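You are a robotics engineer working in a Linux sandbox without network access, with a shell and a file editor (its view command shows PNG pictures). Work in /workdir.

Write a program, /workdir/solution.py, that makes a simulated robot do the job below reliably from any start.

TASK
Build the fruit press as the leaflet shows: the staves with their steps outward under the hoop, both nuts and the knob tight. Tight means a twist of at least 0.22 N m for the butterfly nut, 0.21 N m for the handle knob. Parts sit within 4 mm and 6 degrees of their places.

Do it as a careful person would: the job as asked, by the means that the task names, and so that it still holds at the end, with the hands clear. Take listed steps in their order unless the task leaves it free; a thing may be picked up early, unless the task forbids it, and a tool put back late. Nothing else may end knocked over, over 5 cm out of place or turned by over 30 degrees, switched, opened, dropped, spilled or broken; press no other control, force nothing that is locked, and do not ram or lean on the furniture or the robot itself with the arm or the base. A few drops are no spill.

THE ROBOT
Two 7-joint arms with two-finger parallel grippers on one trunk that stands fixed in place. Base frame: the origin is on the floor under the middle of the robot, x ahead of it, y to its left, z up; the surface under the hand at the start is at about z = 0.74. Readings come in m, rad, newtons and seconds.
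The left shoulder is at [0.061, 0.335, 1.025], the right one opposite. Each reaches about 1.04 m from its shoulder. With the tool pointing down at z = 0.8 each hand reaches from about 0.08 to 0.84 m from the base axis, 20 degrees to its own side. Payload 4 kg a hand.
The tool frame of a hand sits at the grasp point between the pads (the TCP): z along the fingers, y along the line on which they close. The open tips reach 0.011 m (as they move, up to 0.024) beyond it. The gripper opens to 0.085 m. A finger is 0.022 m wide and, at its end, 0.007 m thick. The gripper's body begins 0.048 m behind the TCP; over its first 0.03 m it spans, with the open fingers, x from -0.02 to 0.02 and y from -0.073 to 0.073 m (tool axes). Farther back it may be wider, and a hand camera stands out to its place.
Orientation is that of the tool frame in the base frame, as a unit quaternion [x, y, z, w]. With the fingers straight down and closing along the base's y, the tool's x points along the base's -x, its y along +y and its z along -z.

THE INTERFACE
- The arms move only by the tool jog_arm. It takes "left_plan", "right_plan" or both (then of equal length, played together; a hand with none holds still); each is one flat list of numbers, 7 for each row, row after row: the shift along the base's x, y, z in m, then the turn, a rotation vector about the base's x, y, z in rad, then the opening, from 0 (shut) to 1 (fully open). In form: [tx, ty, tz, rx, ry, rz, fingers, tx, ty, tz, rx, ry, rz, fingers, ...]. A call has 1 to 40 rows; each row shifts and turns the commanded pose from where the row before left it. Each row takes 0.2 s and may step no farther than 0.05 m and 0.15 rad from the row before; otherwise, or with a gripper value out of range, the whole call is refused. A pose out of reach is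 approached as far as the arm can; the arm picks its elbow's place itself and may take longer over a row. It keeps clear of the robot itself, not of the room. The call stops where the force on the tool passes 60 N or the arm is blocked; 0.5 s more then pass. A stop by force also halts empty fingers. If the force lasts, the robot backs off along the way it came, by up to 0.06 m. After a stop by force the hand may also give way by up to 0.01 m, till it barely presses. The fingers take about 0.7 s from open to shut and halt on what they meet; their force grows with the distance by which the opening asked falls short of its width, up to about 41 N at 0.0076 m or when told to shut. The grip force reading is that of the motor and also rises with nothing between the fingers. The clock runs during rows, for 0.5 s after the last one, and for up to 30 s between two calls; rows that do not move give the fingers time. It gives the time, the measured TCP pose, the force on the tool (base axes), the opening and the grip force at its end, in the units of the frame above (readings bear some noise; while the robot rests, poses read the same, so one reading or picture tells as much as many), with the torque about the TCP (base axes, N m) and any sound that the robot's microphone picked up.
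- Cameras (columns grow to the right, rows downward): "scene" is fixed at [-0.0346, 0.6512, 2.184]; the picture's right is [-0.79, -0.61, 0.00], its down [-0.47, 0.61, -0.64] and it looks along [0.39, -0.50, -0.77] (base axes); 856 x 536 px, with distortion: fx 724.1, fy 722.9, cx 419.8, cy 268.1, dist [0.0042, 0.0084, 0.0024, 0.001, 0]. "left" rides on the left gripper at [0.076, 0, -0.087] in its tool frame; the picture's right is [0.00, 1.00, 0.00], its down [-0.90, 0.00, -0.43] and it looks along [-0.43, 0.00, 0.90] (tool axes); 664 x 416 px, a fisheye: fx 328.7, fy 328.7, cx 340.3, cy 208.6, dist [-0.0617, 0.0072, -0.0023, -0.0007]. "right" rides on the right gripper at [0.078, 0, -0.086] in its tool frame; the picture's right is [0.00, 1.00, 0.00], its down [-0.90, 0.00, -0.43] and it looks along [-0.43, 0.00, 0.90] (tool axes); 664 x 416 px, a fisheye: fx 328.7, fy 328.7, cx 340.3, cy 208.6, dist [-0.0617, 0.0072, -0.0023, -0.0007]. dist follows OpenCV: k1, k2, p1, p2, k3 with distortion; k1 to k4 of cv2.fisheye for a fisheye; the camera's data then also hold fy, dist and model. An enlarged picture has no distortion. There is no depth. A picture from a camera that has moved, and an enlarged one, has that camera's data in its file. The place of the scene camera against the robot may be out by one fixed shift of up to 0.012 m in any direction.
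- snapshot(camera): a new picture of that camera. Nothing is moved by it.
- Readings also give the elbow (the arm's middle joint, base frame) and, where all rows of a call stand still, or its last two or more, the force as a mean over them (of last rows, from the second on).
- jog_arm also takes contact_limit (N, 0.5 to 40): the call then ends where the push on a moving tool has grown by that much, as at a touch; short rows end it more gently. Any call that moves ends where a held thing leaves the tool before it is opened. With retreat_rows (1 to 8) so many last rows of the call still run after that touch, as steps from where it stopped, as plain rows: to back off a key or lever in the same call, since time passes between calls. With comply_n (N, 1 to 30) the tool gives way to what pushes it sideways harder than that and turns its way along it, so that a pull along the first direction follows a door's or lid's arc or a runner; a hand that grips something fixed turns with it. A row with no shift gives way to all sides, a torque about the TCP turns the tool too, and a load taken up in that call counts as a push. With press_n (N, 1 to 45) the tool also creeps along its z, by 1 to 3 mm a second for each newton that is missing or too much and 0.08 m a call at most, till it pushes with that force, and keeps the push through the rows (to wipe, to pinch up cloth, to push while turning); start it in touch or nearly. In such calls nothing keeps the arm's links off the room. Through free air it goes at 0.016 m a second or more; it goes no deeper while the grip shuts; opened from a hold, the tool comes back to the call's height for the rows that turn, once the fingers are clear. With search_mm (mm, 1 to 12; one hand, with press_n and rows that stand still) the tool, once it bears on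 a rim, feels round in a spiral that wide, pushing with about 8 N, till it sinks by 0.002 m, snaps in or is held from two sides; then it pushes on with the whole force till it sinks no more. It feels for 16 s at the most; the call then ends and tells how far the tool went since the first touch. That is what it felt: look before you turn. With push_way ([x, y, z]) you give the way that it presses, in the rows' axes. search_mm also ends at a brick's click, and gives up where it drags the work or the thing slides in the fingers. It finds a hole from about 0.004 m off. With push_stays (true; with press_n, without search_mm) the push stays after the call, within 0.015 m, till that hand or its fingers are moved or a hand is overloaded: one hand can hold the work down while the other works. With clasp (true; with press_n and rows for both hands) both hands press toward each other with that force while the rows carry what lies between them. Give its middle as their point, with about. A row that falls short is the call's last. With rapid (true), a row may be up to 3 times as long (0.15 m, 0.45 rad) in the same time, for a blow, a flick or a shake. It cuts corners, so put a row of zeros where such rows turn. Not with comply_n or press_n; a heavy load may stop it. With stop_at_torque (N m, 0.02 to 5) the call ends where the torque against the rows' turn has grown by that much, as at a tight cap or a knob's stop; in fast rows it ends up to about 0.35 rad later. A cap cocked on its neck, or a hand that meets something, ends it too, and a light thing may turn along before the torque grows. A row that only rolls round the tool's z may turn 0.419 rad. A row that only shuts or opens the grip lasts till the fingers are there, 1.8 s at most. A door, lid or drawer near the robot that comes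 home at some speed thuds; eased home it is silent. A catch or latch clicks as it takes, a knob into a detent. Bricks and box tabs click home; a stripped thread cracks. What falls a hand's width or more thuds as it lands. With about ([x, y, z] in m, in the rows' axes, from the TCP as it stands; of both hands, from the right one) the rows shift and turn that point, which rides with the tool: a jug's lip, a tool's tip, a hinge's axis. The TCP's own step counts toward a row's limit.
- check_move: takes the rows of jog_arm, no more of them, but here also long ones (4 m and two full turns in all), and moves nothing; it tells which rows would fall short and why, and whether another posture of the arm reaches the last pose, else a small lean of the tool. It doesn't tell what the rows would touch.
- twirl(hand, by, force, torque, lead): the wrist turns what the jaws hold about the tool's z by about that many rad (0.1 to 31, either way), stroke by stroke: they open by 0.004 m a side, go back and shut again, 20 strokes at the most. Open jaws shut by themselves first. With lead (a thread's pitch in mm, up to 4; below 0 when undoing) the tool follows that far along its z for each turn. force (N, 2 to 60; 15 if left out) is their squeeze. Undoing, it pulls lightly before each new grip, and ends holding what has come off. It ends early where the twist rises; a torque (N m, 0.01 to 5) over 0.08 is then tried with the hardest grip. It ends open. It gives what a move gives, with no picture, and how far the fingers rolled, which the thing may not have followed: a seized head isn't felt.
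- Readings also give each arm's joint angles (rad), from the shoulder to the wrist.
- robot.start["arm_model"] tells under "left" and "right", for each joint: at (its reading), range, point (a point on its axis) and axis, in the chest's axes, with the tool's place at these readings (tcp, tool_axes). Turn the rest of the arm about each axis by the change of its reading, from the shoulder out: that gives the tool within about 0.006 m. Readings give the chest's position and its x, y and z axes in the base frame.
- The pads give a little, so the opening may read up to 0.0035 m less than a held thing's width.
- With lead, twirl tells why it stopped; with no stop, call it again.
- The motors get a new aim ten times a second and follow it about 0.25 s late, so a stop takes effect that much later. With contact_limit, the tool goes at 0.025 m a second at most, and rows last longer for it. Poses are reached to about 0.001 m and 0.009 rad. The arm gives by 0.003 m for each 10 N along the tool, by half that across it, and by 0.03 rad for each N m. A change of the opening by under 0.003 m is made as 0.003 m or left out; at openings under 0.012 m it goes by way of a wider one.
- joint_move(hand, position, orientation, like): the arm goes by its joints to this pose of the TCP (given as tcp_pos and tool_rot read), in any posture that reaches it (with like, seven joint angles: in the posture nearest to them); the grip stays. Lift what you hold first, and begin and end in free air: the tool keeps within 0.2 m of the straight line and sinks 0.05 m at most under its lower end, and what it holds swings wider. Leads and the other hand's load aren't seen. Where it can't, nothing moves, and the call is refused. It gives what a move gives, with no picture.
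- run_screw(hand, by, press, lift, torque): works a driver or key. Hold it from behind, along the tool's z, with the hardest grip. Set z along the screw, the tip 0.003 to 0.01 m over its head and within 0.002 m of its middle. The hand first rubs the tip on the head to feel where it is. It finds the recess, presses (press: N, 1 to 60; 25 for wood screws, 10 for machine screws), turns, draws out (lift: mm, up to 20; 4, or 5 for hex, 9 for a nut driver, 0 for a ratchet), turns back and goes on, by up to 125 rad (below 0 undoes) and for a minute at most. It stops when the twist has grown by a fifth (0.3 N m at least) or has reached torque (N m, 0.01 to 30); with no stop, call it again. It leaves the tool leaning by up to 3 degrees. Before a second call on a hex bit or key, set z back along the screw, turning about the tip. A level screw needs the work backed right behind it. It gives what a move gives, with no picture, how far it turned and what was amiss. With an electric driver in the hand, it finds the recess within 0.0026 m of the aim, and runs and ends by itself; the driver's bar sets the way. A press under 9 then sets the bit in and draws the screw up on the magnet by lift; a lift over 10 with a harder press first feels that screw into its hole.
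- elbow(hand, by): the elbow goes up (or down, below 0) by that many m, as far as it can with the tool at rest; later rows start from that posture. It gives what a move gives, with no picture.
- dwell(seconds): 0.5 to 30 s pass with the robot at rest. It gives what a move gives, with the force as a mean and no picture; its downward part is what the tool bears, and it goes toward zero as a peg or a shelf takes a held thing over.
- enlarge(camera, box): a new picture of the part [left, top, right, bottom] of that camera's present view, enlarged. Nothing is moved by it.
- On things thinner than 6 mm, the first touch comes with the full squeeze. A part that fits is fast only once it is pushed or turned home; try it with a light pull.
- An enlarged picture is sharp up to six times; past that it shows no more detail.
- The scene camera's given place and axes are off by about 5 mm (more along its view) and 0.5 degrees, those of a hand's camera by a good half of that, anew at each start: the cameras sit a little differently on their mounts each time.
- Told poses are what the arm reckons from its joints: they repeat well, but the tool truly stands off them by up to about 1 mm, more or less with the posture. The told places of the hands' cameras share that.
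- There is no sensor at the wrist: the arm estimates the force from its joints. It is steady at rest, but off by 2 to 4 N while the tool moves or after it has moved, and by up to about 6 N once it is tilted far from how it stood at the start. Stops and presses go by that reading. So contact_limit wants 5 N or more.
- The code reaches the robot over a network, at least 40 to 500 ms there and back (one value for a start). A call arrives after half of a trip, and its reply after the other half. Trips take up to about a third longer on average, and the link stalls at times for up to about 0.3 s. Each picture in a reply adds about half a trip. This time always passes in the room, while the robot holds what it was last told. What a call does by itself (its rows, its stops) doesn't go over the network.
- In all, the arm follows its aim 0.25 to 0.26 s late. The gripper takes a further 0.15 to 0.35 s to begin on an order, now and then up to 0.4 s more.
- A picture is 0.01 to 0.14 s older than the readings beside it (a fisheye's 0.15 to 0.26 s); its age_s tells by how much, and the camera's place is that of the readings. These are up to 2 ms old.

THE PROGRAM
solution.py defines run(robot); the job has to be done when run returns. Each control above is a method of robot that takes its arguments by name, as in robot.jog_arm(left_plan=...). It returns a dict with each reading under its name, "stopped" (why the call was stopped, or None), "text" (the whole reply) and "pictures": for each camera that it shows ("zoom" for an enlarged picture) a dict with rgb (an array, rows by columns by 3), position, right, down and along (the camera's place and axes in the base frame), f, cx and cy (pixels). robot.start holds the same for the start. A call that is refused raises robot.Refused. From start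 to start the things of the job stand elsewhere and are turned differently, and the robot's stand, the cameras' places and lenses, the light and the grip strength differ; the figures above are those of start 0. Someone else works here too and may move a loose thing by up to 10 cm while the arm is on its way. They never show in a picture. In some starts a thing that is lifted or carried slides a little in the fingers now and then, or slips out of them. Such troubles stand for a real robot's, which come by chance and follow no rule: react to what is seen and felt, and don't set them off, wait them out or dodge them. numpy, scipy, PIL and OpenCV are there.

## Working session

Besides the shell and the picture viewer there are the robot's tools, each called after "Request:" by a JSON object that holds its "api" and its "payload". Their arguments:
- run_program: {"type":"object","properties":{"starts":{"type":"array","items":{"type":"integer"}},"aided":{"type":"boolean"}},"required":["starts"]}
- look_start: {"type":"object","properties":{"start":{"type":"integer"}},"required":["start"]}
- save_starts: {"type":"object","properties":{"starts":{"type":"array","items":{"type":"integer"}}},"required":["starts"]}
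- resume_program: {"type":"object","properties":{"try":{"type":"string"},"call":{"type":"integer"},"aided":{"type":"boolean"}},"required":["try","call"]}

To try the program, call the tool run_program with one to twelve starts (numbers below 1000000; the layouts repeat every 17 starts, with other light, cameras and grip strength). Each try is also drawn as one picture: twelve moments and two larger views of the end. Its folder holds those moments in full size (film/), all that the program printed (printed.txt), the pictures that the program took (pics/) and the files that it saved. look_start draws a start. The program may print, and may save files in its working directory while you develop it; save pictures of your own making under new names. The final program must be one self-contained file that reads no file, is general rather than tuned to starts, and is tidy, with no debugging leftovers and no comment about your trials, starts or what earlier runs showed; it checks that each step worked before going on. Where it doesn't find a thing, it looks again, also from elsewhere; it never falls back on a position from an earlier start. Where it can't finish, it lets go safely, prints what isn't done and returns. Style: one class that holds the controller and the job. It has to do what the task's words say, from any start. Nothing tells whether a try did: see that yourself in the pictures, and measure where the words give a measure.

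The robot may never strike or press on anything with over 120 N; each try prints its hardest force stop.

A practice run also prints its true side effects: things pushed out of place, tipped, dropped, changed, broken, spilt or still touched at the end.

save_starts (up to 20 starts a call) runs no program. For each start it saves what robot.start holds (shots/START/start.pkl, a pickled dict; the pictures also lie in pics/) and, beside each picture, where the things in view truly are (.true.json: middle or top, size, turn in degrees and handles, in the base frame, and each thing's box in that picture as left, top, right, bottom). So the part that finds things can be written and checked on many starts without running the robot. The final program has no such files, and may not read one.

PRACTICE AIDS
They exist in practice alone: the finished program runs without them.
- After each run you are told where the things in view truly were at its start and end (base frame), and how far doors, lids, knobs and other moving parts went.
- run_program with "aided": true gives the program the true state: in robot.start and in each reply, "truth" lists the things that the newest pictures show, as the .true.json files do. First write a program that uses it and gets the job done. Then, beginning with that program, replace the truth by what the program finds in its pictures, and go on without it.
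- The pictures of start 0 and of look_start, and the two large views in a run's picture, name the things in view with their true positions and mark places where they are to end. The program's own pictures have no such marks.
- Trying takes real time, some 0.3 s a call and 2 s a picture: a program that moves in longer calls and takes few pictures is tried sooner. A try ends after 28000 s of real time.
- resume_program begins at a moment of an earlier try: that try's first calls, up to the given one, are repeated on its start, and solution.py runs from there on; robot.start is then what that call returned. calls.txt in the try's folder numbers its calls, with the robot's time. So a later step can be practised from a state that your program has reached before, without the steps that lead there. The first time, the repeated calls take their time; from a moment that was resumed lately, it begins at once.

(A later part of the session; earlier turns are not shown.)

Request:
{"api": "run_program", "payload": {"starts": [85,86,87,88,89,90,91,92,93,94,134,135]}}

```text
start 85: the program ran to its end; ended at 1507 s after 493 calls; force stops 0; side effects: none; picture: runs/043_start85/film.png
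truly, at the start (base frame, m): press basin middle [0.688, -0.178, 0.829], turned 15.0 degrees; stave middle [0.64, 0.198, 0.796], turned 92.0 degrees; stave middle [0.641, 0.162, 0.796], turned 92.0 degrees; stave middle [0.643, 0.126, 0.796], turned 92.0 degrees; stave middle [0.644, 0.09, 0.796], turned 92.0 degrees; stave middle [0.645, 0.054, 0.796], turned 92.0 degrees; stave middle [0.759, 0.131, 0.796], turned 68.0 degrees; stave middle [0.746, 0.097, 0.796], turned 68.0 degrees; stave middle [0.732, 0.064, 0.796], turned 68.0 degrees; stave middle [0.719, 0.031, 0.796], turned 68.0 degrees; stave middle [0.705, -0.003, 0.796], turned 68.0 degrees; hoop middle [0.491, 0.076, 0.748], turned 110.0 degrees; press beam middle [0.738, -0.487, 0.796], turned 110.0 degrees; press handle middle [0.547, -0.416, 0.746], turned 138.0 degrees; butterfly nut middle [0.503, -0.245, 0.75], turned -18.0 degrees; butterfly nut middle [0.604, -0.573, 0.75], turned -132.0 degrees
truly, at the end (base frame, m): press basin middle [0.519, -0.098, 0.829], turned 19.0 degrees; stave middle [0.458, -0.085, 0.8], turned 91.0 degrees; stave middle [0.47, -0.117, 0.8], turned 127.0 degrees; stave middle [0.498, -0.137, 0.8], turned 164.0 degrees; stave middle [0.532, -0.136, 0.8], turned -161.0 degrees; stave middle [0.559, -0.115, 0.8], turned -124.0 degrees; stave middle [0.569, -0.082, 0.8], turned -89.0 degrees; stave middle [0.558, -0.05, 0.8], turned -53.0 degrees; stave middle [0.495, -0.031, 0.8], turned 20.0 degrees; stave middle [0.468, -0.052, 0.8], turned 55.0 degrees; hoop middle [0.514, -0.083, 0.837], turned -161.0 degrees; press beam middle [0.514, -0.084, 0.896], turned 20.0 degrees; press handle middle [0.514, -0.083, 0.935], turned -161.0 degrees; butterfly nut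 middle [0.421, -0.116, 0.912], turned -84.0 degrees; butterfly nut middle [0.606, -0.051, 0.912], turned -85.0 degrees; handle knob middle [0.514, -0.084, 0.951], turned -87.0 degrees
The press is built.

start 86: the program ran to its end; ended at 1449 s after 483 calls; force stops 0; side effects: none; picture: runs/043_start86/film.png
truly, at the start (base frame, m): press basin middle [0.677, -0.136, 0.829], turned -8.0 degrees; stave middle [0.614, 0.176, 0.796], turned 94.0 degrees; stave middle [0.617, 0.14, 0.796], turned 94.0 degrees; stave middle [0.619, 0.105, 0.796], turned 94.0 degrees; stave middle [0.621, 0.069, 0.796], turned 94.0 degrees; stave middle [0.624, 0.033, 0.796], turned 94.0 degrees; stave middle [0.713, 0.171, 0.796], turned 113.0 degrees; stave middle [0.727, 0.138, 0.796], turned 113.0 degrees; stave middle [0.741, 0.104, 0.796], turned 113.0 degrees; stave middle [0.755, 0.071, 0.796], turned 113.0 degrees; stave middle [0.769, 0.038, 0.796], turned 113.0 degrees; hoop middle [0.484, 0.174, 0.748], turned -150.0 degrees; press beam middle [0.718, -0.392, 0.796], turned 89.0 degrees; press handle middle [0.502, -0.171, 0.746], turned 82.0 degrees; butterfly nut middle [0.425, -0.342, 0.75], turned 77.0 degrees; butterfly nut middle [0.534, -0.443, 0.75], turned -80.0 degrees
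truly, at the end (base frame, m): press basin middle [0.543, -0.077, 0.829], turned -1.0 degrees; stave middle [0.509, -0.106, 0.8], turned 143.0 degrees; stave middle [0.49, -0.078, 0.8], turned 107.0 degrees; stave middle [0.541, -0.117, 0.8], turned 179.0 degrees; stave middle [0.575, -0.108, 0.8], turned -145.0 degrees; stave middle [0.595, -0.081, 0.8], turned -109.0 degrees; stave middle [0.511, -0.016, 0.8], turned 35.0 degrees; stave middle [0.49, -0.044, 0.8], turned 71.0 degrees; hoop middle [0.543, -0.062, 0.837], turned 178.0 degrees; press beam middle [0.543, -0.062, 0.896], turned 179.0 degrees; press handle middle [0.543, -0.062, 0.935], turned -2.0 degrees; butterfly nut middle [0.445, -0.06, 0.912], turned 91.0 degrees; butterfly nut middle [0.641, -0.064, 0.912], turned -93.0 degrees; handle knob middle [0.543, -0.062, 0.951], turned 134.0 degrees
The press is built.

start 87: the program ran to its end; ended at 1498 s after 507 calls; force stops 0; side effects: none; picture: runs/043_start87/film.png
truly, at the start (base frame, m): press basin middle [0.61, -0.085, 0.829], turned 161.0 degrees; stave middle [0.642, 0.247, 0.796], turned 83.0 degrees; stave middle [0.638, 0.211, 0.796], turned 83.0 degrees; stave middle [0.634, 0.175, 0.796], turned 83.0 degrees; stave middle [0.629, 0.14, 0.796], turned 83.0 degrees; stave middle [0.625, 0.104, 0.796], turned 83.0 degrees; stave middle [0.726, 0.242, 0.796], turned 93.0 degrees; stave middle [0.728, 0.206, 0.796], turned 93.0 degrees; stave middle [0.73, 0.17, 0.796], turned 93.0 degrees; stave middle [0.732, 0.134, 0.796], turned 93.0 degrees; stave middle [0.734, 0.098, 0.796], turned 93.0 degrees; hoop middle [0.496, 0.15, 0.748], turned -93.0 degrees; press beam middle [0.717, -0.399, 0.796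], turned -101.0 degrees; press handle middle [0.55, -0.433, 0.746], turned 140.0 degrees; butterfly nut middle [0.435, -0.468, 0.75], turned -147.0 degrees; butterfly nut middle [0.43, -0.113, 0.75], turned 34.0 degrees
truly, at the end (base frame, m): press basin middle [0.558, -0.03, 0.829], turned 166.0 degrees; stave middle [0.507, -0.015, 0.8], turned 58.0 degrees; stave middle [0.534, 0.006, 0.8], turned 22.0 degrees; stave middle [0.568, 0.009, 0.8], turned -14.0 degrees; stave middle [0.597, -0.01, 0.8], turned -51.0 degrees; stave middle [0.61, -0.042, 0.8], turned -87.0 degrees; stave middle [0.575, -0.097, 0.8], turned -158.0 degrees; stave middle [0.499, -0.049, 0.8], turned 94.0 degrees; stave middle [0.54, -0.099, 0.8], turned 166.0 degrees; stave middle [0.511, -0.08, 0.8], turned 130.0 degrees; hoop middle [0.555, -0.046, 0.837], turned 166.0 degrees; press beam middle [0.555, -0.045, 0.896], turned 165.0 degrees; press handle middle [0.555, -0.045, 0.935], turned 166.0 degrees; butterfly nut middle [0.649, -0.069, 0.912], turned -88.0 degrees; butterfly nut middle [0.459, -0.021, 0.912], turned 14.0 degrees; handle knob middle [0.555, -0.045, 0.951], turned -179.0 degrees
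Setback: the fingers missed the hoop.
The press is built.

start 88: the program ran to its end; ended at 1428 s after 482 calls; force stops 0; side effects: none; picture: runs/043_start88/film.png
truly, at the start (base frame, m): press basin middle [0.633, -0.13, 0.829], turned 101.0 degrees; stave middle [0.581, 0.186, 0.796], turned 88.0 degrees; stave middle [0.58, 0.15, 0.796], turned 88.0 degrees; stave middle [0.579, 0.114, 0.796], turned 88.0 degrees; stave middle [0.577, 0.078, 0.796], turned 88.0 degrees; stave middle [0.576, 0.042, 0.796], turned 88.0 degrees; stave middle [0.648, 0.209, 0.796], turned 122.0 degrees; stave middle [0.667, 0.179, 0.796], turned 122.0 degrees; stave middle [0.686, 0.149, 0.796], turned 122.0 degrees; stave middle [0.705, 0.118, 0.796], turned 122.0 degrees; stave middle [0.725, 0.088, 0.796], turned 122.0 degrees; hoop middle [0.444, 0.144, 0.748], turned -90.0 degrees; press beam middle [0.603, -0.445, 0.796], turned 102.0 degrees; press handle middle [0.438, -0.482, 0.746], turned 22.0 degrees; butterfly nut middle [0.434, -0.402, 0.75], turned -76.0 degrees; butterfly nut middle [0.373, -0.085, 0.75], turned -63.0 degrees
truly, at the end (base frame, m): press basin middle [0.51, -0.1, 0.829], turned 101.0 degrees; stave middle [0.488, -0.158, 0.8], turned 173.0 degrees; stave middle [0.444, -0.08, 0.8], turned 66.0 degrees; stave middle [0.549, -0.093, 0.8], turned -79.0 degrees; stave middle [0.522, -0.152, 0.8], turned -151.0 degrees; stave middle [0.545, -0.127, 0.8], turned -115.0 degrees; stave middle [0.441, -0.114, 0.8], turned 101.0 degrees; stave middle [0.457, -0.144, 0.8], turned 137.0 degrees; hoop middle [0.496, -0.103, 0.837], turned -79.0 degrees; press beam middle [0.495, -0.104, 0.896], turned -78.0 degrees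; press handle middle [0.495, -0.104, 0.935], turned 102.0 degrees; butterfly nut middle [0.514, -0.199, 0.912], turned -109.0 degrees; butterfly nut middle [0.476, -0.007, 0.912], turned 101.0 degrees; handle knob middle [0.495, -0.104, 0.951], turned -158.0 degrees
The press is built.

start 89: the program ran to its end; ended at 1380 s after 679 calls; force stops 0; side effects: none; picture: runs/043_start89/film.png
truly, at the start (base frame, m): press basin middle [0.611, 0.045, 0.829], turned -1.0 degrees; stave middle [0.561, 0.411, 0.796], turned 90.0 degrees; stave middle [0.562, 0.375, 0.796], turned 90.0 degrees; stave middle [0.562, 0.339, 0.796], turned 90.0 degrees; stave middle [0.562, 0.303, 0.796], turned 90.0 degrees; stave middle [0.562, 0.267, 0.796], turned 90.0 degrees; stave middle [0.655, 0.353, 0.796], turned 128.0 degrees; stave middle [0.678, 0.325, 0.796], turned 128.0 degrees; stave middle [0.7, 0.297, 0.796], turned 128.0 degrees; stave middle [0.722, 0.269, 0.796], turned 128.0 degrees; stave middle [0.745, 0.24, 0.796], turned 128.0 degrees; hoop middle [0.443, 0.286, 0.748], turned -20.0 degrees; press beam middle [0.621, -0.237, 0.796], turned -80.0 degrees; press handle middle [0.827, -0.183, 0.746], turned 125.0 degrees; butterfly nut middle [0.478, -0.401, 0.75], turned 39.0 degrees; butterfly nut middle [0.477, -0.099, 0.75], turned -151.0 degrees
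truly, at the end (base frame, m): press basin middle [0.492, 0.054, 0.829], turned -2.0 degrees; stave middle [0.459, 0.027, 0.8], turned 143.0 degrees; stave middle [0.491, 0.016, 0.8], turned 178.0 degrees; stave middle [0.439, 0.054, 0.8], turned 107.0 degrees; stave middle [0.523, 0.025, 0.8], turned -146.0 degrees; stave middle [0.544, 0.051, 0.8], turned -110.0 degrees; stave middle [0.461, 0.116, 0.8], turned 35.0 degrees; stave middle [0.545, 0.085, 0.8], turned -74.0 degrees; stave middle [0.526, 0.113, 0.8], turned -38.0 degrees; stave middle [0.494, 0.125, 0.8], turned -1.0 degrees; stave middle [0.44, 0.088, 0.8], turned 70.0 degrees; hoop middle [0.491, 0.073, 0.837], turned -2.0 degrees; press beam middle [0.784, -0.12, 0.765], turned 110.0 degrees; press handle middle [0.829, -0.182, 0.746], turned 123.0 degrees; butterfly nut middle [0.478, -0.401, 0.75], turned 39.0 degrees; butterfly nut middle [0.477, -0.099, 0.75], turned -151.0 degrees
Setback: the beam did not go in.
Setback: the right hand fell short.
Setback: the right hand fell short.
Setback: there is no room for the beam.
Setback: there is no room for the beam.
Setback: there is no room for the beam.
Setback: there is no room for the beam.
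Setback: there is no room for the beam.
Setback: there is no room for the beam.
Setback: there is no room for the beam.
Setback: the beam left the fingers.
Setback: no way was found to move the beam.
Not done: the beam, the butterfly nuts, the handle, the knob.

start 90: the program ran to its end; ended at 1271 s after 450 calls; force stops 0; side effects: none; picture: runs/043_start90/film.png
truly, at the start (base frame, m): press basin middle [0.514, 0.08, 0.829], turned 177.0 degrees; stave middle [0.576, 0.418, 0.796], turned 93.0 degrees; stave middle [0.577, 0.382, 0.796], turned 93.0 degrees; stave middle [0.579, 0.346, 0.796], turned 93.0 degrees; stave middle [0.581, 0.31, 0.796], turned 93.0 degrees; stave middle [0.582, 0.274, 0.796], turned 93.0 degrees; stave middle [0.693, 0.357, 0.796], turned 83.0 degrees; stave middle [0.689, 0.321, 0.796], turned 83.0 degrees; stave middle [0.685, 0.285, 0.796], turned 83.0 degrees; stave middle [0.68, 0.25, 0.796], turned 83.0 degrees; stave middle [0.676, 0.214, 0.796], turned 83.0 degrees; hoop middle [0.424, 0.345, 0.748], turned -43.0 degrees; press beam middle [0.695, -0.204, 0.796], turned -80.0 degrees; press handle middle [0.515, -0.225, 0.746], turned 93.0 degrees; butterfly nut middle [0.41, -0.323, 0.75], turned 52.0 degrees; butterfly nut middle [0.458, -0.134, 0.75], turned 122.0 degrees
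truly, at the end (base frame, m): press basin middle [0.514, 0.08, 0.829], turned 177.0 degrees; stave middle [0.51, 0.009, 0.8], turned 177.0 degrees; stave middle [0.461, 0.084, 0.8], turned 69.0 degrees; stave middle [0.566, 0.078, 0.8], turned -75.0 degrees; stave middle [0.548, 0.107, 0.8], turned -39.0 degrees; stave middle [0.565, 0.044, 0.8], turned -111.0 degrees; stave middle [0.478, 0.021, 0.8], turned 141.0 degrees; stave middle [0.459, 0.05, 0.8], turned 105.0 degrees; stave middle [0.543, 0.018, 0.8], turned -147.0 degrees; stave middle [0.483, 0.111, 0.8], turned 33.0 degrees; hoop middle [0.514, 0.064, 0.837], turned -3.0 degrees; press beam middle [0.513, 0.065, 0.896], turned 177.0 degrees; press handle middle [0.513, 0.064, 0.935], turned -3.0 degrees; butterfly nut middle [0.611, 0.059, 0.912], turned 27.0 degrees; handle knob middle [0.513, 0.065, 0.951], turned 72.0 degrees; stave block middle [0.579, 0.346, 0.75], turned -87.0 degrees
The press is built.

start 91: the program ran to its end; ended at 1280 s after 458 calls; force stops 0; side effects: none; picture: runs/043_start91/film.png
truly, at the start (base frame, m): press basin middle [0.652, -0.012, 0.829], turned 166.0 degrees; stave middle [0.638, 0.301, 0.796], turned 86.0 degrees; stave middle [0.636, 0.265, 0.796], turned 86.0 degrees; stave middle [0.633, 0.229, 0.796], turned 86.0 degrees; stave middle [0.63, 0.193, 0.796], turned 86.0 degrees; stave middle [0.628, 0.157, 0.796], turned 86.0 degrees; stave middle [0.765, 0.306, 0.796], turned 82.0 degrees; stave middle [0.76, 0.27, 0.796], turned 82.0 degrees; stave middle [0.755, 0.234, 0.796], turned 82.0 degrees; stave middle [0.75, 0.199, 0.796], turned 82.0 degrees; stave middle [0.745, 0.163, 0.796], turned 82.0 degrees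; hoop middle [0.518, 0.277, 0.748], turned -171.0 degrees; press beam middle [0.663, -0.281, 0.796], turned 81.0 degrees; press handle middle [0.465, -0.266, 0.746], turned 77.0 degrees; butterfly nut middle [0.522, -0.195, 0.75], turned -82.0 degrees; butterfly nut middle [0.542, -0.436, 0.75], turned 115.0 degrees
truly, at the end (base frame, m): press basin middle [0.574, -0.015, 0.829], turned 160.0 degrees; stave middle [0.525, 0.005, 0.8], turned 52.0 degrees; stave middle [0.624, -0.032, 0.8], turned -92.0 degrees; stave middle [0.554, 0.024, 0.8], turned 16.0 degrees; stave middle [0.615, 0.001, 0.8], turned -56.0 degrees; stave middle [0.588, 0.022, 0.8], turned -20.0 degrees; stave middle [0.522, -0.06, 0.8], turned 124.0 degrees; stave middle [0.513, -0.028, 0.8], turned 88.0 degrees; stave middle [0.612, -0.064, 0.8], turned -129.0 degrees; stave middle [0.584, -0.083, 0.8], turned -164.0 degrees; stave middle [0.549, -0.081, 0.8], turned 160.0 degrees; hoop middle [0.568, -0.028, 0.837], turned 159.0 degrees; press beam middle [0.568, -0.029, 0.896], turned -20.0 degrees; press handle middle [0.569, -0.029, 0.935], turned -20.0 degrees; butterfly nut middle [0.66, -0.063, 0.912], turned -95.0 degrees; butterfly nut middle [0.477, 0.004, 0.912], turned 98.0 degrees
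The press is built.

start 92: the program ran to its end; ended at 1320 s after 457 calls; force stops 0; side effects: none; picture: runs/043_start92/film.png
truly, at the start (base frame, m): press basin middle [0.577, -0.015, 0.829], turned -93.0 degrees; stave middle [0.62, 0.311, 0.796], turned 95.0 degrees; stave middle [0.622, 0.275, 0.796], turned 95.0 degrees; stave middle [0.625, 0.24, 0.796], turned 95.0 degrees; stave middle [0.628, 0.204, 0.796], turned 95.0 degrees; stave middle [0.631, 0.168, 0.796], turned 95.0 degrees; stave middle [0.72, 0.292, 0.796], turned 81.0 degrees; stave middle [0.714, 0.257, 0.796], turned 81.0 degrees; stave middle [0.708, 0.221, 0.796], turned 81.0 degrees; stave middle [0.703, 0.186, 0.796], turned 81.0 degrees; stave middle [0.697, 0.15, 0.796], turned 81.0 degrees; hoop middle [0.507, 0.219, 0.748], turned 171.0 degrees; press beam middle [0.751, -0.341, 0.796], turned -77.0 degrees; press handle middle [0.573, -0.223, 0.746], turned -110.0 degrees; butterfly nut middle [0.437, -0.164, 0.75], turned -68.0 degrees; butterfly nut middle [0.564, -0.324, 0.75], turned 166.0 degrees
truly, at the end (base frame, m): press basin middle [0.544, -0.021, 0.829], turned -93.0 degrees; stave middle [0.516, 0.013, 0.8], turned 51.0 degrees; stave middle [0.615, -0.025, 0.8], turned -93.0 degrees; stave middle [0.574, -0.075, 0.8], turned -165.0 degrees; stave middle [0.606, 0.008, 0.8], turned -57.0 degrees; stave middle [0.579, 0.03, 0.8], turned -21.0 degrees; stave middle [0.513, -0.053, 0.8], turned 123.0 degrees; stave middle [0.603, -0.057, 0.8], turned -129.0 degrees; stave middle [0.54, -0.074, 0.8], turned 159.0 degrees; stave middle [0.504, -0.019, 0.8], turned 87.0 degrees; stave middle [0.545, 0.032, 0.8], turned 15.0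 degrees; hoop middle [0.56, -0.022, 0.837], turned 87.0 degrees; press beam middle [0.559, -0.022, 0.896], turned -93.0 degrees; press handle middle [0.559, -0.021, 0.935], turned 87.0 degrees; butterfly nut middle [0.564, 0.076, 0.912], turned 29.0 degrees; butterfly nut middle [0.554, -0.12, 0.912], turned 87.0 degrees
The press is built.

start 93: the program ran to its end; ended at 1455 s after 494 calls; force stops 0; side effects: none; picture: runs/043_start93/film.png
truly, at the start (base frame, m): press basin middle [0.534, -0.129, 0.829], turned -180.0 degrees; stave middle [0.555, 0.18, 0.796], turned 87.0 degrees; stave middle [0.553, 0.144, 0.796], turned 87.0 degrees; stave middle [0.551, 0.108, 0.796], turned 87.0 degrees; stave middle [0.549, 0.072, 0.796], turned 87.0 degrees; stave middle [0.547, 0.036, 0.796], turned 87.0 degrees; stave middle [0.685, 0.168, 0.796], turned 72.0 degrees; stave middle [0.674, 0.134, 0.796], turned 72.0 degrees; stave middle [0.663, 0.1, 0.796], turned 72.0 degrees; stave middle [0.652, 0.065, 0.796], turned 72.0 degrees; stave middle [0.641, 0.031, 0.796], turned 72.0 degrees; hoop middle [0.433, 0.127, 0.748], turned -14.0 degrees; press beam middle [0.626, -0.428, 0.796], turned 71.0 degrees; press handle middle [0.423, -0.305, 0.746], turned -28.0 degrees; butterfly nut middle [0.385, -0.421, 0.75], turned 175.0 degrees; butterfly nut middle [0.483, -0.405, 0.75], turned 86.0 degrees
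truly, at the end (base frame, m): press basin middle [0.492, -0.092, 0.829], turned -176.0 degrees; stave middle [0.545, -0.088, 0.8], turned -68.0 degrees; stave middle [0.523, -0.061, 0.8], turned -33.0 degrees; stave middle [0.458, -0.065, 0.8], turned 40.0 degrees; stave middle [0.547, -0.122, 0.8], turned -104.0 degrees; stave middle [0.529, -0.151, 0.8], turned -140.0 degrees; stave middle [0.464, -0.155, 0.8], turned 148.0 degrees; stave middle [0.442, -0.128, 0.8], turned 112.0 degrees; stave middle [0.497, -0.163, 0.8], turned -176.0 degrees; stave middle [0.44, -0.094, 0.8], turned 76.0 degrees; stave middle [0.49, -0.053, 0.8], turned 4.0 degrees; hoop middle [0.494, -0.107, 0.837], turned 4.0 degrees; press beam middle [0.493, -0.108, 0.896], turned 4.0 degrees; press handle middle [0.493, -0.109, 0.935], turned 3.0 degrees; butterfly nut middle [0.396, -0.114, 0.912], turned -142.0 degrees; butterfly nut middle [0.591, -0.102, 0.912], turned -43.0 degrees
The press is built.

start 94: the program ran to its end; ended at 1439 s after 487 calls; force stops 0; side effects: none; picture: runs/043_start94/film.png
truly, at the start (base frame, m): press basin middle [0.489, -0.012, 0.829], turned -98.0 degrees; stave middle [0.529, 0.337, 0.796], turned 91.0 degrees; stave middle [0.529, 0.301, 0.796], turned 91.0 degrees; stave middle [0.53, 0.265, 0.796], turned 91.0 degrees; stave middle [0.531, 0.229, 0.796], turned 91.0 degrees; stave middle [0.532, 0.193, 0.796], turned 91.0 degrees; stave middle [0.701, 0.324, 0.796], turned 78.0 degrees; stave middle [0.694, 0.289, 0.796], turned 78.0 degrees; stave middle [0.686, 0.254, 0.796], turned 78.0 degrees; stave middle [0.679, 0.219, 0.796], turned 78.0 degrees; stave middle [0.671, 0.184, 0.796], turned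 78.0 degrees; hoop middle [0.413, 0.252, 0.748], turned 169.0 degrees; press beam middle [0.728, -0.322, 0.796], turned -149.0 degrees; press handle middle [0.665, -0.022, 0.746], turned -119.0 degrees; butterfly nut middle [0.481, -0.255, 0.75], turned -37.0 degrees; butterfly nut middle [0.447, -0.197, 0.75], turned -146.0 degrees
truly, at the end (base frame, m): press basin middle [0.489, -0.012, 0.829], turned -98.0 degrees; stave middle [0.464, 0.025, 0.8], turned 46.0 degrees; stave middle [0.559, -0.022, 0.8], turned -98.0 degrees; stave middle [0.544, -0.053, 0.8], turned -134.0 degrees; stave middle [0.529, 0.035, 0.8], turned -26.0 degrees; stave middle [0.48, -0.064, 0.8], turned 154.0 degrees; stave middle [0.455, -0.04, 0.8], turned 118.0 degrees; stave middle [0.514, -0.069, 0.8], turned -170.0 degrees; stave middle [0.449, -0.006, 0.8], turned 82.0 degrees; stave middle [0.495, 0.041, 0.8], turned 10.0 degrees; hoop middle [0.505, -0.014, 0.837], turned 82.0 degrees; press beam middle [0.503, -0.014, 0.896], turned 82.0 degrees; press handle middle [0.503, -0.014, 0.935], turned -98.0 degrees; butterfly nut middle [0.518, 0.083, 0.912], turned -81.0 degrees; butterfly nut middle [0.49, -0.111, 0.912], turned -173.0 degrees; handle knob middle [0.503, -0.014, 0.951], turned 67.0 degrees
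Setback: the hoop left the fingers.
The press is built.

start 134: the program ran to its end; ended at 1511 s after 463 calls; force stops 0; side effects: none; picture: runs/043_start134/film.png
truly, at the start (base frame, m): press basin middle [0.6, -0.011, 0.829], turned -119.0 degrees; stave middle [0.629, 0.318, 0.796], turned 87.0 degrees; stave middle [0.627, 0.282, 0.796], turned 87.0 degrees; stave middle [0.625, 0.246, 0.796], turned 87.0 degrees; stave middle [0.623, 0.21, 0.796], turned 87.0 degrees; stave middle [0.62, 0.174, 0.796], turned 87.0 degrees; stave middle [0.705, 0.353, 0.796], turned 95.0 degrees; stave middle [0.708, 0.317, 0.796], turned 95.0 degrees; stave middle [0.711, 0.281, 0.796], turned 95.0 degrees; stave middle [0.714, 0.245, 0.796], turned 95.0 degrees; stave middle [0.717, 0.21, 0.796], turned 95.0 degrees; hoop middle [0.481, 0.271, 0.748], turned -50.0 degrees; press beam middle [0.685, -0.283, 0.796], turned 7.0 degrees; press handle middle [0.416, -0.29, 0.746], turned 90.0 degrees; butterfly nut middle [0.473, -0.418, 0.75], turned -84.0 degrees; butterfly nut middle [0.417, 0.094, 0.75], turned 120.0 degrees
truly, at the end (base frame, m): press basin middle [0.536, -0.023, 0.829], turned -123.0 degrees; stave middle [0.535, -0.086, 0.8], turned 165.0 degrees; stave middle [0.605, -0.029, 0.8], turned -87.0 degrees; stave middle [0.569, -0.083, 0.8], turned -159.0 degrees; stave middle [0.502, -0.002, 0.8], turned 57.0 degrees; stave middle [0.563, 0.022, 0.8], turned -15.0 degrees; stave middle [0.592, 0.003, 0.8], turned -51.0 degrees; stave middle [0.596, -0.062, 0.8], turned -123.0 degrees; stave middle [0.506, -0.067, 0.8], turned 129.0 degrees; stave middle [0.529, 0.02, 0.8], turned 21.0 degrees; stave middle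 [0.494, -0.035, 0.8], turned 93.0 degrees; hoop middle [0.55, -0.032, 0.837], turned -123.0 degrees; press beam middle [0.55, -0.032, 0.896], turned 57.0 degrees; press handle middle [0.55, -0.032, 0.935], turned 57.0 degrees; butterfly nut middle [0.602, 0.051, 0.912], turned -76.0 degrees; butterfly nut middle [0.496, -0.114, 0.912], turned 88.0 degrees
The press is built.

start 135: the program ran to its end; ended at 1533 s after 467 calls; force stops 0; side effects: none; picture: runs/043_start135/film.png
truly, at the start (base frame, m): press basin middle [0.455, -0.052, 0.829], turned 83.0 degrees; stave middle [0.584, 0.294, 0.796], turned 89.0 degrees; stave middle [0.584, 0.258, 0.796], turned 89.0 degrees; stave middle [0.583, 0.222, 0.796], turned 89.0 degrees; stave middle [0.583, 0.186, 0.796], turned 89.0 degrees; stave middle [0.582, 0.15, 0.796], turned 89.0 degrees; stave middle [0.669, 0.253, 0.796], turned 87.0 degrees; stave middle [0.667, 0.217, 0.796], turned 87.0 degrees; stave middle [0.665, 0.181, 0.796], turned 87.0 degrees; stave middle [0.663, 0.145, 0.796], turned 87.0 degrees; stave middle [0.661, 0.109, 0.796], turned 87.0 degrees; hoop middle [0.437, 0.2, 0.748], turned 114.0 degrees; press beam middle [0.729, -0.364, 0.796], turned -160.0 degrees; press handle middle [0.518, -0.326, 0.746], turned -94.0 degrees; butterfly nut middle [0.702, -0.045, 0.75], turned 137.0 degrees; butterfly nut middle [0.46, -0.246, 0.75], turned 104.0 degrees
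truly, at the end (base frame, m): press basin middle [0.455, -0.052, 0.829], turned 82.0 degrees; stave middle [0.391, -0.077, 0.8], turned 118.0 degrees; stave middle [0.385, -0.043, 0.8], turned 82.0 degrees; stave middle [0.495, -0.058, 0.8], turned -98.0 degrees; stave middle [0.464, 0.0, 0.8], turned -26.0 degrees; stave middle [0.43, 0.004, 0.8], turned 10.0 degrees; stave middle [0.416, -0.1, 0.8], turned 154.0 degrees; stave middle [0.449, -0.105, 0.8], turned -170.0 degrees; stave middle [0.48, -0.089, 0.8], turned -133.0 degrees; stave middle [0.489, -0.024, 0.8], turned -62.0 degrees; stave middle [0.4, -0.012, 0.8], turned 47.0 degrees; hoop middle [0.439, -0.05, 0.837], turned 82.0 degrees; press beam middle [0.44, -0.05, 0.896], turned 82.0 degrees; press handle middle [0.439, -0.051, 0.935], turned -98.0 degrees; butterfly nut middle [0.427, -0.148, 0.912], turned 85.0 degrees; butterfly nut middle [0.453, 0.047, 0.912], turned 99.0 degrees
The press is built.
```

```bash
cd /workdir; ls; wc -l src/*; cat src/d_builder.py | sed -n 1,420p
```

```text
__pycache__
dev
pics
runs
shots
solution.py
src
start0
  177 src/a_geometry.py
  288 src/b_shapes.py
  294 src/c_pictures.py
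  949 src/d_builder.py
 1708 total
# ---------------------------------------------------------------- the controller and the job

class PressBuilder:
    """Keeps track of every thing on the table, and assembles the press with both arms.

    A thing has a place relative to its parent: a hand, another thing, or the base frame (None).
    A setback raises RuntimeError; the step is then tried again after a new survey.
    """

    PARK = {hand: pose(0.42, 0.48 * SIDE[hand], 1.08, rz=90 * DEG * SIDE[hand]) @ DOWN for hand in HANDS}
    PARKED_JOINTS = np.array([-0.3, 0.19, 0.1, 1.53, -0.02, 1.42, -1.15])
    LOOKOUTS = ({"left": ((0.48, 0.05, 1.08), (0.6, 0.27, 1.05), (0.45, 0.47, 1.08)),
                 "right": ((0.48, -0.1, 1.08), (0.6, -0.33, 1.05), (0.45, -0.5, 1.08))},
                {"left": ((0.61, 0.1, 1.03), (0.42, 0.25, 1.06), (0.6, 0.42, 1.05)),
                 "right": ((0.61, -0.14, 1.03), (0.42, -0.3, 1.06), (0.6, -0.48, 1.05))})
    ATTEMPTS = 12
    GAP = 18 * MM
    LIFT = 18 * MM

    def __init__(self, robot):
        self.robot = robot
        self.reading, self.tool = {}, {}
        self.note(robot.start)
        self.opening = {hand: 1.0 for hand in HANDS}
        self.mount = {hand: NOMINAL_MOUNT for hand in HANDS}
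        self.lens = {hand: robot.start["pictures"][hand] for hand in HANDS}
        self.table_edge = self.tabletop = None
        self.berth = np.zeros(2)
        self.random = np.random.default_rng(0)
        self.surveys = 0
        self.unsettled = False
        self.things = {}
        for name in ("leaflet", "basin", "beam", "rack 1", "rack 2", "hoop", "handle", "nut 1", "nut 2", "knob"):
            self.add(name)
        for k in range(10):
            self.add(f"stave {k + 1}", f"rack {k // 5 + 1}", RACK_SLOTS[k % 5])

    # ------------------------------------------------------------ what is where

    def add(self, name, parent=None, place=None):
        kind = name.split()[0]
        self.things[name] = Record(name=name, kind=kind, shape=SHAPES[kind], parent=parent, place=place,
                                   grasp=None, seat=None, fast=False, haunts=[], views=[], misses=[])

    def where(self, thing):
        """The thing's pose in the base frame, or None while it is lost."""
        if thing.parent is None or thing.place is None:
            return thing.place
        parent = self.tool[thing.parent] if thing.parent in HANDS else self.where(self.things[thing.parent])
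        return None if parent is None else parent @ thing.place

    def children(self, name):
        return [thing for thing in self.things.values() if thing.parent == name]

    def held(self, hand):
        return next(iter(self.children(hand)), None)

    def group(self, thing):
        return [thing] + self.children(thing.name)

    def bodies(self, things):
        return [(thing.shape, self.where(thing)) for thing in things if self.where(thing) is not None]

    def others(self, things):
        names = [thing.name for thing in things if thing is not None]
        return [thing for thing in self.things.values() if thing.name not in names]

    def missing(self):
        return [thing.name for thing in self.things.values() if self.where(thing) is None]

    def bulk(self, things):
        """Points that outline the things, in the base frame."""
        return np.vstack([np.zeros((0, 3))] + [apply(place, shape.bulk) for shape, place in self.bodies(things)])

    def lose(self, thing, why):
        """Forgets where a thing is, and reports the setback."""
        thing.haunts, thing.views, thing.misses = thing.haunts[:2] + [self.where(thing)], [], []
        thing.parent = thing.place = thing.seat = None
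        raise RuntimeError(f"the {thing.name} {why}")

    def attach(self, thing, parent):
        place = self.where(thing)
        if parent is not None:
            place = inv(self.tool[parent] if parent in HANDS else self.where(self.things[parent])) @ place
        thing.parent, thing.place = parent, place

    # ------------------------------------------------------------ moving

    def note(self, reply):
        self.reading.update(reply)
        for hand in HANDS:
            if hand + "_tcp_pos" in reply:
                turn = Rotation.from_quat(reply[hand + "_tool_rot"]).as_rotvec()
                self.tool[hand] = pose(*reply[hand + "_tcp_pos"], *turn)
        return reply

    def call(self, control, **arguments):
        try:
            return self.note(getattr(self.robot, control)(**arguments))
        except self.robot.Refused as refusal:
            raise RuntimeError(f"{control} was refused: {refusal}") from refusal

    def angles(self, hand):
        return np.array(self.reading[hand + "_joint angles"])

    def width(self, hand):
        return self.reading[hand + "_width"]

    def jog(self, hand, rows, **options):
        """Plays rows of shift and turn; returns why they were stopped, if they were."""
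        for first in range(0, len(rows), 40):
            plan = [float(value) for row in rows[first:first + 40] for value in (*row, self.opening[hand])]
            stopped = self.call("jog_arm", **{hand + "_plan": plan}, **options)["stopped"]
            if stopped:
                return stopped
        return None

    def move(self, hand, *goals, pace=0.045, **options):
        """Goes through the goals; returns why it was stopped, if it was."""
        here, rows = self.tool[hand], []
        roll = -SIDE[hand] * self.angles(hand)[6]
        for goal in goals:
            for there in glide(hand, here, goal, roll, pace):
                rows.append(np.r_[there[:3, 3] - here[:3, 3], numbers(there @ inv(here))[3:]])
                here, roll = there, roll + wrap(roll_of(hand, there) - roll)
        return self.jog(hand, rows + [np.zeros(6)], **options)

    def go(self, hand, *goals, **options):
        """A move through free air, which has to arrive, and with what the hand holds."""
        for way in (goals, goals[-1:]):
            stopped = self.move(hand, *way, **options)
            self.check_hold(hand)
            if stopped:
                raise RuntimeError(f"the {hand} hand was stopped: {stopped}")
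            miss = numbers(inv(goals[-1]) @ self.tool[hand])
            if norm(miss[:3]) < 0.008 and norm(miss[3:]) < 0.05:
                return
            if norm(miss[:3]) > 0.02 or norm(miss[3:]) > 0.1:
                break
        raise RuntimeError(f"the {hand} hand fell short")

    def set_width(self, hand, width):
        self.opening[hand] = min(1.0, width / FULL_WIDTH)
        self.jog(hand, [np.zeros(6)])

    def check_hold(self, hand):
        thing = self.held(hand)
        if thing is not None and self.width(hand) < max(0.5 * thing.grasp.width, thing.grasp.width - 0.012):
            self.lose(thing, "left the fingers")

    def cruise_height(self, hand, tool):
        """The height of the TCP at which the hand, so turned, and its load pass over everything."""
        lowest = apply(tool, gripper_model(0.0).bulk)[:, 2].min()
        load = self.held(hand)
        if load is not None:
            lowest = min(lowest, apply(tool @ load.place, load.shape.bulk)[:, 2].min())
        standing = self.bulk(self.others([*map(self.held, HANDS), self.things["leaflet"]]))
        top = standing[:, 2].max(initial=TABLE + (0.225 if self.things["basin"].place is None else 0))
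        return tool[2, 3] - lowest + top + 0.015

    def travel(self, hand, goal, width=None):
        """Goes up, over everything and down to the goal, with the other hand out of the way."""
        for other in HANDS:
            flipped = self.angles(other)[[1, 5]].min() < 0
            if flipped or (other != hand and norm((self.tool[other] - self.PARK[other])[:3, 3]) > 0.06):
                self.park(other)
        here = self.tool[hand]
        height = max(self.cruise_height(hand, here), self.cruise_height(hand, goal))
        if width is not None:
            self.go(hand, *ascent(hand, here, height))
            self.opening[hand] = min(1.0, width / FULL_WIDTH)
            here = self.tool[hand]
        self.go(hand, *ascent(hand, here, height), *ascent(hand, goal, height)[::-1], goal)

    def park(self, hand):
        """Takes the hand aside; an arm that has got into an odd posture is led back by its joints."""
        way_up = ascent(hand, self.tool[hand], self.cruise_height(hand, self.tool[hand]))
        stopped = self.move(hand, *way_up, self.PARK[hand])
        self.check_hold(hand)
        if stopped:
            raise RuntimeError(f"the {hand} hand was stopped: {stopped}")
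        oddness = np.abs(self.angles(hand) - self.PARKED_JOINTS).max()
        if oddness > 1:
            for angles in np.linspace(self.angles(hand), self.PARKED_JOINTS, int(oddness / 0.15) + 2)[1:]:
                tool = pose(*self.reading["chest position"]) @ tool_at(self.robot.start["arm_model"][hand], angles)
                with contextlib.suppress(RuntimeError):
                    self.call("joint_move", hand=hand, position=tool[:3, 3].tolist(), like=angles.tolist(),
                              orientation=Rotation.from_matrix(tool[:3, :3]).as_quat().tolist())
        self.go(hand, self.PARK[hand])

    # ------------------------------------------------------------ seeing

    def picture(self, hand, points=None):
        """A view from the hand's camera: the whole of it, or enlarged on these points."""
        if points is None:
            picture = self.call("snapshot", camera=hand)["pictures"][hand]
        else:
            lens = self.lens[hand]
            wide = Record(camera=self.tool[hand] @ self.mount[hand], f=lens["f"], centre=(lens["cx"], lens["cy"]),
                          fisheye=lens["dist"][:4])
            size = np.array(lens["rgb"].shape[1::-1])
            pixels = np.clip(project(wide, points), 0, size)
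            side = int(np.clip(np.ptp(pixels, axis=0).max() + 30, 110, size[1]))
            corner = np.clip((pixels.min(0) + pixels.max(0) - side) / 2, 0, size - side).astype(int)
            picture = self.call("enlarge", camera=hand, box=np.r_[corner, corner + side].tolist())["pictures"]["zoom"]
        view = make_view(picture, self.mount[hand], self.width(hand))
        self.tool[hand] = view.tool
        return view

    def calibrate(self, hand):
        """Learns how the camera sits on its mount from the open pads."""
        pads = pads_model()
        views = []
        for chosen, limits in ((pads.points, (0.007,) * 3 + (0.008,) * 3),
                               (pads.points[pads.points[:, 1] > 0], (0.002,) * 3 + (0.01,) * 3),
                               (pads.points[pads.points[:, 1] < 0], (0.002,) * 3 + (0.01,) * 3)):
            views.append(self.picture(hand, apply(self.tool[hand], chosen)))
            for view in views:
                view.camera = self.mount[hand]
            motion, agreement = fit_edges(views, [(pads, np.eye(4))], lambda view: [], self.mount[hand], limits)
            self.mount[hand] = inv(motion) @ self.mount[hand]
        if agreement < 0.6:
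            raise RuntimeError(f"the {hand} camera could not be calibrated")

    def match(self, views, things, frame, limits, leap=np.eye(4)):
        """Fits things, as one rigid group and after a first leap, to the views; the rest may hide parts of them."""
        rest = self.bodies(self.others(things))
        motion, agreement = fit_edges(views, [(shape, leap @ place) for shape, place in self.bodies(things)],
                                      lambda view: rest + [(gripper_model(view.width, False), view.tool)],
                                      frame, limits)
        return motion @ leap, agreement

    def refit(self, views, thing, leeway):
        """Corrects the place of a loose thing, with what stands in it; returns how well the views agree."""
        leeway = min(leeway, thing.shape.radius / 2)
        turn = leeway / thing.shape.radius
        if upright := stands(thing.place):
            frame = thing.place = settled(thing.place)
            limits = (leeway, 0.05 if thing.kind == "leaflet" else leeway, 0.002, 0.004, 0.004, turn)
        else:
            frame, limits = thing.place @ pose(*thing.shape.middle), (leeway,) * 3 + (turn,) * 3
        motion, agreement = self.match(views, self.group(thing), frame, limits)
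        thing.place = motion @ thing.place
        hover = self.bulk([thing])[:, 2].min() - TABLE
        if not upright and hover < 4 * MM:
            thing.place = raised(thing.place, -hover)
        return agreement

    def match_warily(self, view, thing, frame, narrow, wide, leaps=()):
        """Fits a thing within narrow limits; a fit within the wide ones is believed only if it is clearly better.

        Where the narrow fit fails outright, the wide one is also begun from each of the leaps.
        """
        near = self.match([view], [thing], frame, narrow)
        leaps = [np.eye(4), *leaps] if near[1] < 0.38 else [np.eye(4)]
        far = max((self.match([view], [thing], frame, wide, leap) for leap in leaps), key=lambda fit: fit[1])
        return far if far[1] > near[1] + 0.12 else near

    def refit_held(self, view, thing):
        """Corrects the place of a thing between the pads, where it may have slid or swung."""
        pads, turn = view.tool @ pose(z=0.014), 1 / max(thing.shape.radius, 0.02)
        middle = apply(self.where(thing), thing.shape.middle)
        leaps = [pose(z=-0.009)] + [pads @ pose(ry=swing) @ inv(pads) for swing in np.linspace(-0.55, 0.55, 12)]
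        sags = [leap for leap in leaps if apply(leap, middle)[2] < middle[2] - 0.5 * MM]
        motion, agreement = self.match_warily(view, thing, pads, (0.001, 0.0006, 0.001, 0.012, 0.001 * turn, 0.015),
                                              (0.004, 0.0006, 0.007, 0.012, 0.007 * turn, 0.015), sags)
        thing.place = inv(view.tool) @ motion @ self.where(thing)
        return agreement

    def standing_matches(self, views, thing):
        """The likeliest (score, pose) of a lost thing, by its colour and outline, if it stands on the table."""
        colour, yaws = LOOKS[thing.kind]
        members = [(thing.shape, np.eye(4))]
        allowed = self.tabletop
        if thing.kind == "rack":
            members += [(child.shape, child.place) for child in self.children(thing.name)]
        if thing.kind == "leaflet":
            members = [(model([box(0, 14, -211, 211, 0, 6, "paper")]), np.eye(4))]
            allowed = allowed & (MAP_X > self.table_edge + 0.2)[:, None]
        maps = colour_maps(views, colour, self.bodies(self.things.values()))
        matches = best_matches(maps, stencil(members), np.array(yaws) * DEG, allowed, 4)
        return [(score, place) for score, place in matches if score > 0.2]

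    def search_standing(self, views, thing):
        """Seeks a lost thing all over the table, first by its colour and outline and then by its edges."""
        best, best_place = 0.85, None
        for likeness, thing.place in self.standing_matches(views, thing):
            agreement = self.refit(views, thing, 0.013)
            if 0.3 < agreement < 0.7:
                agreement = self.refit(views, thing, 0.013)
            if agreement > 0.35 and likeness + agreement > best:
                best, best_place = likeness + agreement, thing.place
        thing.place = best_place

    def look_round(self, spot, radius):
        """Wide and enlarged views of a spot from three sides."""
        hand = min(HANDS, key=lambda hand: norm(spot - SHOULDER[hand]) + (self.held(hand) is not None))
        wide, close = [], []
        for turn in (-90 * DEG, 0, 90 * DEG):
            tool = pose(*spot, rz=heading(spot - SHOULDER[hand]) + turn) @ pose(0.05) @ DOWN
            self.travel(hand, drawn_in(hand, raised(tool, self.cruise_height(hand, tool) - tool[2, 3])))
            wide.append(add_maps(self.picture(hand)))
            close.append(self.picture(hand, spot + radius * grid((-1, 1), (-1, 1), (0,))))
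        return wide, close

    def fallen_matches(self, views, thing, region):
        """The likeliest (score, pose) of a lost part in any attitude, within a region of the map."""
        colour, known = LOOKS[thing.kind][0], self.bodies(self.things.values())
        blobs = np.argwhere((colour_maps(views, colour, known) > 0.6) & region)
        if len(blobs) < 10:
            return []
        seeds = np.column_stack((MAP_X[blobs[:, 1]], MAP_Y[blobs[:, 2]], TABLE + np.array(LEVELS)[blobs[:, 0]]))
        evidence = [colour_evidence(view, colour, known, self.tabletop) for view in views]
        return fit_outline(views, evidence, thing.shape, seeds, self.random)

    def search_anyhow(self, views, thing):
        """Seeks a part that may have been moved or have fallen, and looks closely at each likely spot."""
        shape = thing.shape
        likely = [place for _, place in self.standing_matches(views, thing)] + thing.haunts
        fallen = [place for _, place in self.fallen_matches(views, thing, self.tabletop)]
        leads = []
        for thing.place in likely + fallen:
            leads.append((self.refit(views, thing, 0.008), apply(thing.place, shape.middle)))
        for _ in range(3):
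            thing.place = None
            if not leads:
                return
            spot = max(leads, key=lambda lead: lead[0])[1]
            leads = [lead for lead in leads if norm(lead[1] - spot) > 0.04]
            wide, close = self.look_round(spot, shape.radius + 0.02)
            region = self.tabletop & (np.hypot(MAP_X[:, None] - spot[0], MAP_Y - spot[1]) < shape.radius + 0.02)
            places = [place for place in likely if norm(apply(place, shape.middle) - spot) < 0.04]
            for _, place in self.fallen_matches(wide, thing, region):
                places += likenesses(shape, place)
            if thing.kind == "knob" and places:
                places += [pose(*apply(places[-1], shape.middle)) @ turn @ pose(*-shape.middle) for turn in ON_LOBES]
            fits = []
            for thing.place in places:
                if thing.place[2, 2] > 0 or thing.kind not in REVERSIBLE:
                    self.refit(close, thing, 0.008)
                    fits.append((self.refit(close, thing, 0.003), thing.place))
            agreement, thing.place = max(fits, key=lambda fit: fit[0], default=(0, None))
            self.debug("ANYHOW", thing.name, np.round(spot, 3), np.round(sorted(fit[0] for fit in fits)[::-1][:5], 2), thing.place is not None and np.round(numbers(thing.place), 3))
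            if agreement > (0.5 if thing.kind == "knob" else 0.55):
                thing.views = [] if stands(thing.place) else close[::2]
                return
        thing.place = None

    def find_tabletop(self, views):
        """Marks the cells of the map that lie on the table: beyond its edges the floor and the wall look warm."""
        warmth = colour_maps(views, "warm", [])[0]
        ahead = warmth[:140, np.abs(MAP_Y) < 0.5].mean(1)
        self.table_edge = MAP_X[3 + np.argmax(ahead[:-6] - ahead[6:])]
        beyond = MAP_Y[warmth[(MAP_X > self.table_edge) & (MAP_X < 0.85)].mean(0) > 0.3]
        left, right = beyond[beyond > 0.49].min(initial=1), beyond[beyond < -0.57].max(initial=-1)
        self.tabletop = (MAP_X > self.table_edge + 0.004)[:, None] & (MAP_Y > right + 0.006) & (MAP_Y < left - 0.006)

    def survey(self):
        """Looks over the whole table, confirms what is known and seeks what is not; past a load, only the basin."""
        views = []
        for hand in sorted(HANDS, key=lambda hand: SIDE[hand] * self.tool[hand][1, 3]):
            if self.held(hand) is None:
                self.park(hand)
                self.opening[hand] = 1.0
            for spot in self.LOOKOUTS[self.surveys % 2][hand]:
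                self.travel(hand, pose(*spot, rz=90 * DEG * SIDE[hand]) @ DOWN)
                views.append(add_maps(self.picture(hand)))
        self.surveys += 1
        if self.tabletop is None:
            self.find_tabletop(views)
        loose = self.children(None)
        if any(map(self.held, HANDS)):
            loose = [self.things["basin"]]
        for thing in loose:
            known = thing.place
            if known is not None and thing.kind != "leaflet" and self.refit(views, thing, 0.004) < 0.5:
                thing.haunts, thing.place = [known], None
            elif thing.views:
                thing.place = known
        for thing in loose:
            if thing.place is None and (self.surveys == 1 or thing.kind not in ENTRY):
                self.search_standing(views, thing)
        for thing in loose:
            if thing.place is None and thing.kind in ENTRY:
                self.search_anyhow(views, thing)

    def observe(self, hand, thing, points=None):
        """Measures a thing, with what stands in it, and what the hand holds, in one enlarged picture."""
        load = self.held(hand)
        view = self.picture(hand, self.bulk([thing]) if points is None else points)
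        root = thing if thing.parent is None else self.things[thing.parent]
        if self.refit([view] + root.views, root, 0.006) < 0.33:
            self.lose(root, "is not where it was")
        if load is not None and self.refit_held(view, load) < 0.3:
            self.check_hold(hand)
            raise RuntimeError(f"the {load.name} sits askew in the fingers")
        return view

    def check_in_rack(self, view, stave):
        """Makes sure that a stave stands in its slot of the rack, and which way its step faces."""
        agreements = []
        for _ in BOTH_ENDS:
            agreements.append(self.match([view], [stave], self.where(stave), (0.001,) * 3 + (0.01,) * 3)[1])
            stave.place = stave.place @ HALF_TURN
        if max(agreements) < 0.45:
            self.lose(stave, "is not in its rack")
        if agreements[1] > agreements[0] + 0.15:
            stave.place = stave.place @ HALF_TURN
            raise RuntimeError(f"the {stave.name} faces the other way")

    def check_in_seat(self, hand, thing):
        """Lifts the open hand and measures that the thing sits where it should."""
        self.go(hand, drawn_in(hand, raised(self.tool[hand], 0.04)), pace=0.02)
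        view = self.observe(hand, thing)
        turns = np.full(3, 0.002 / max(thing.shape.radius, 0.05))
        motion, agreement = self.match_warily(view, thing, self.where(thing), (0.001, 0.001, 0.001, *turns),
                                              (0.002, 0.002, 0.01, *3 * turns))
        if agreement < 0.4:
            self.lose(thing, "is not in its seat")
        found = motion @ self.where(thing)
```

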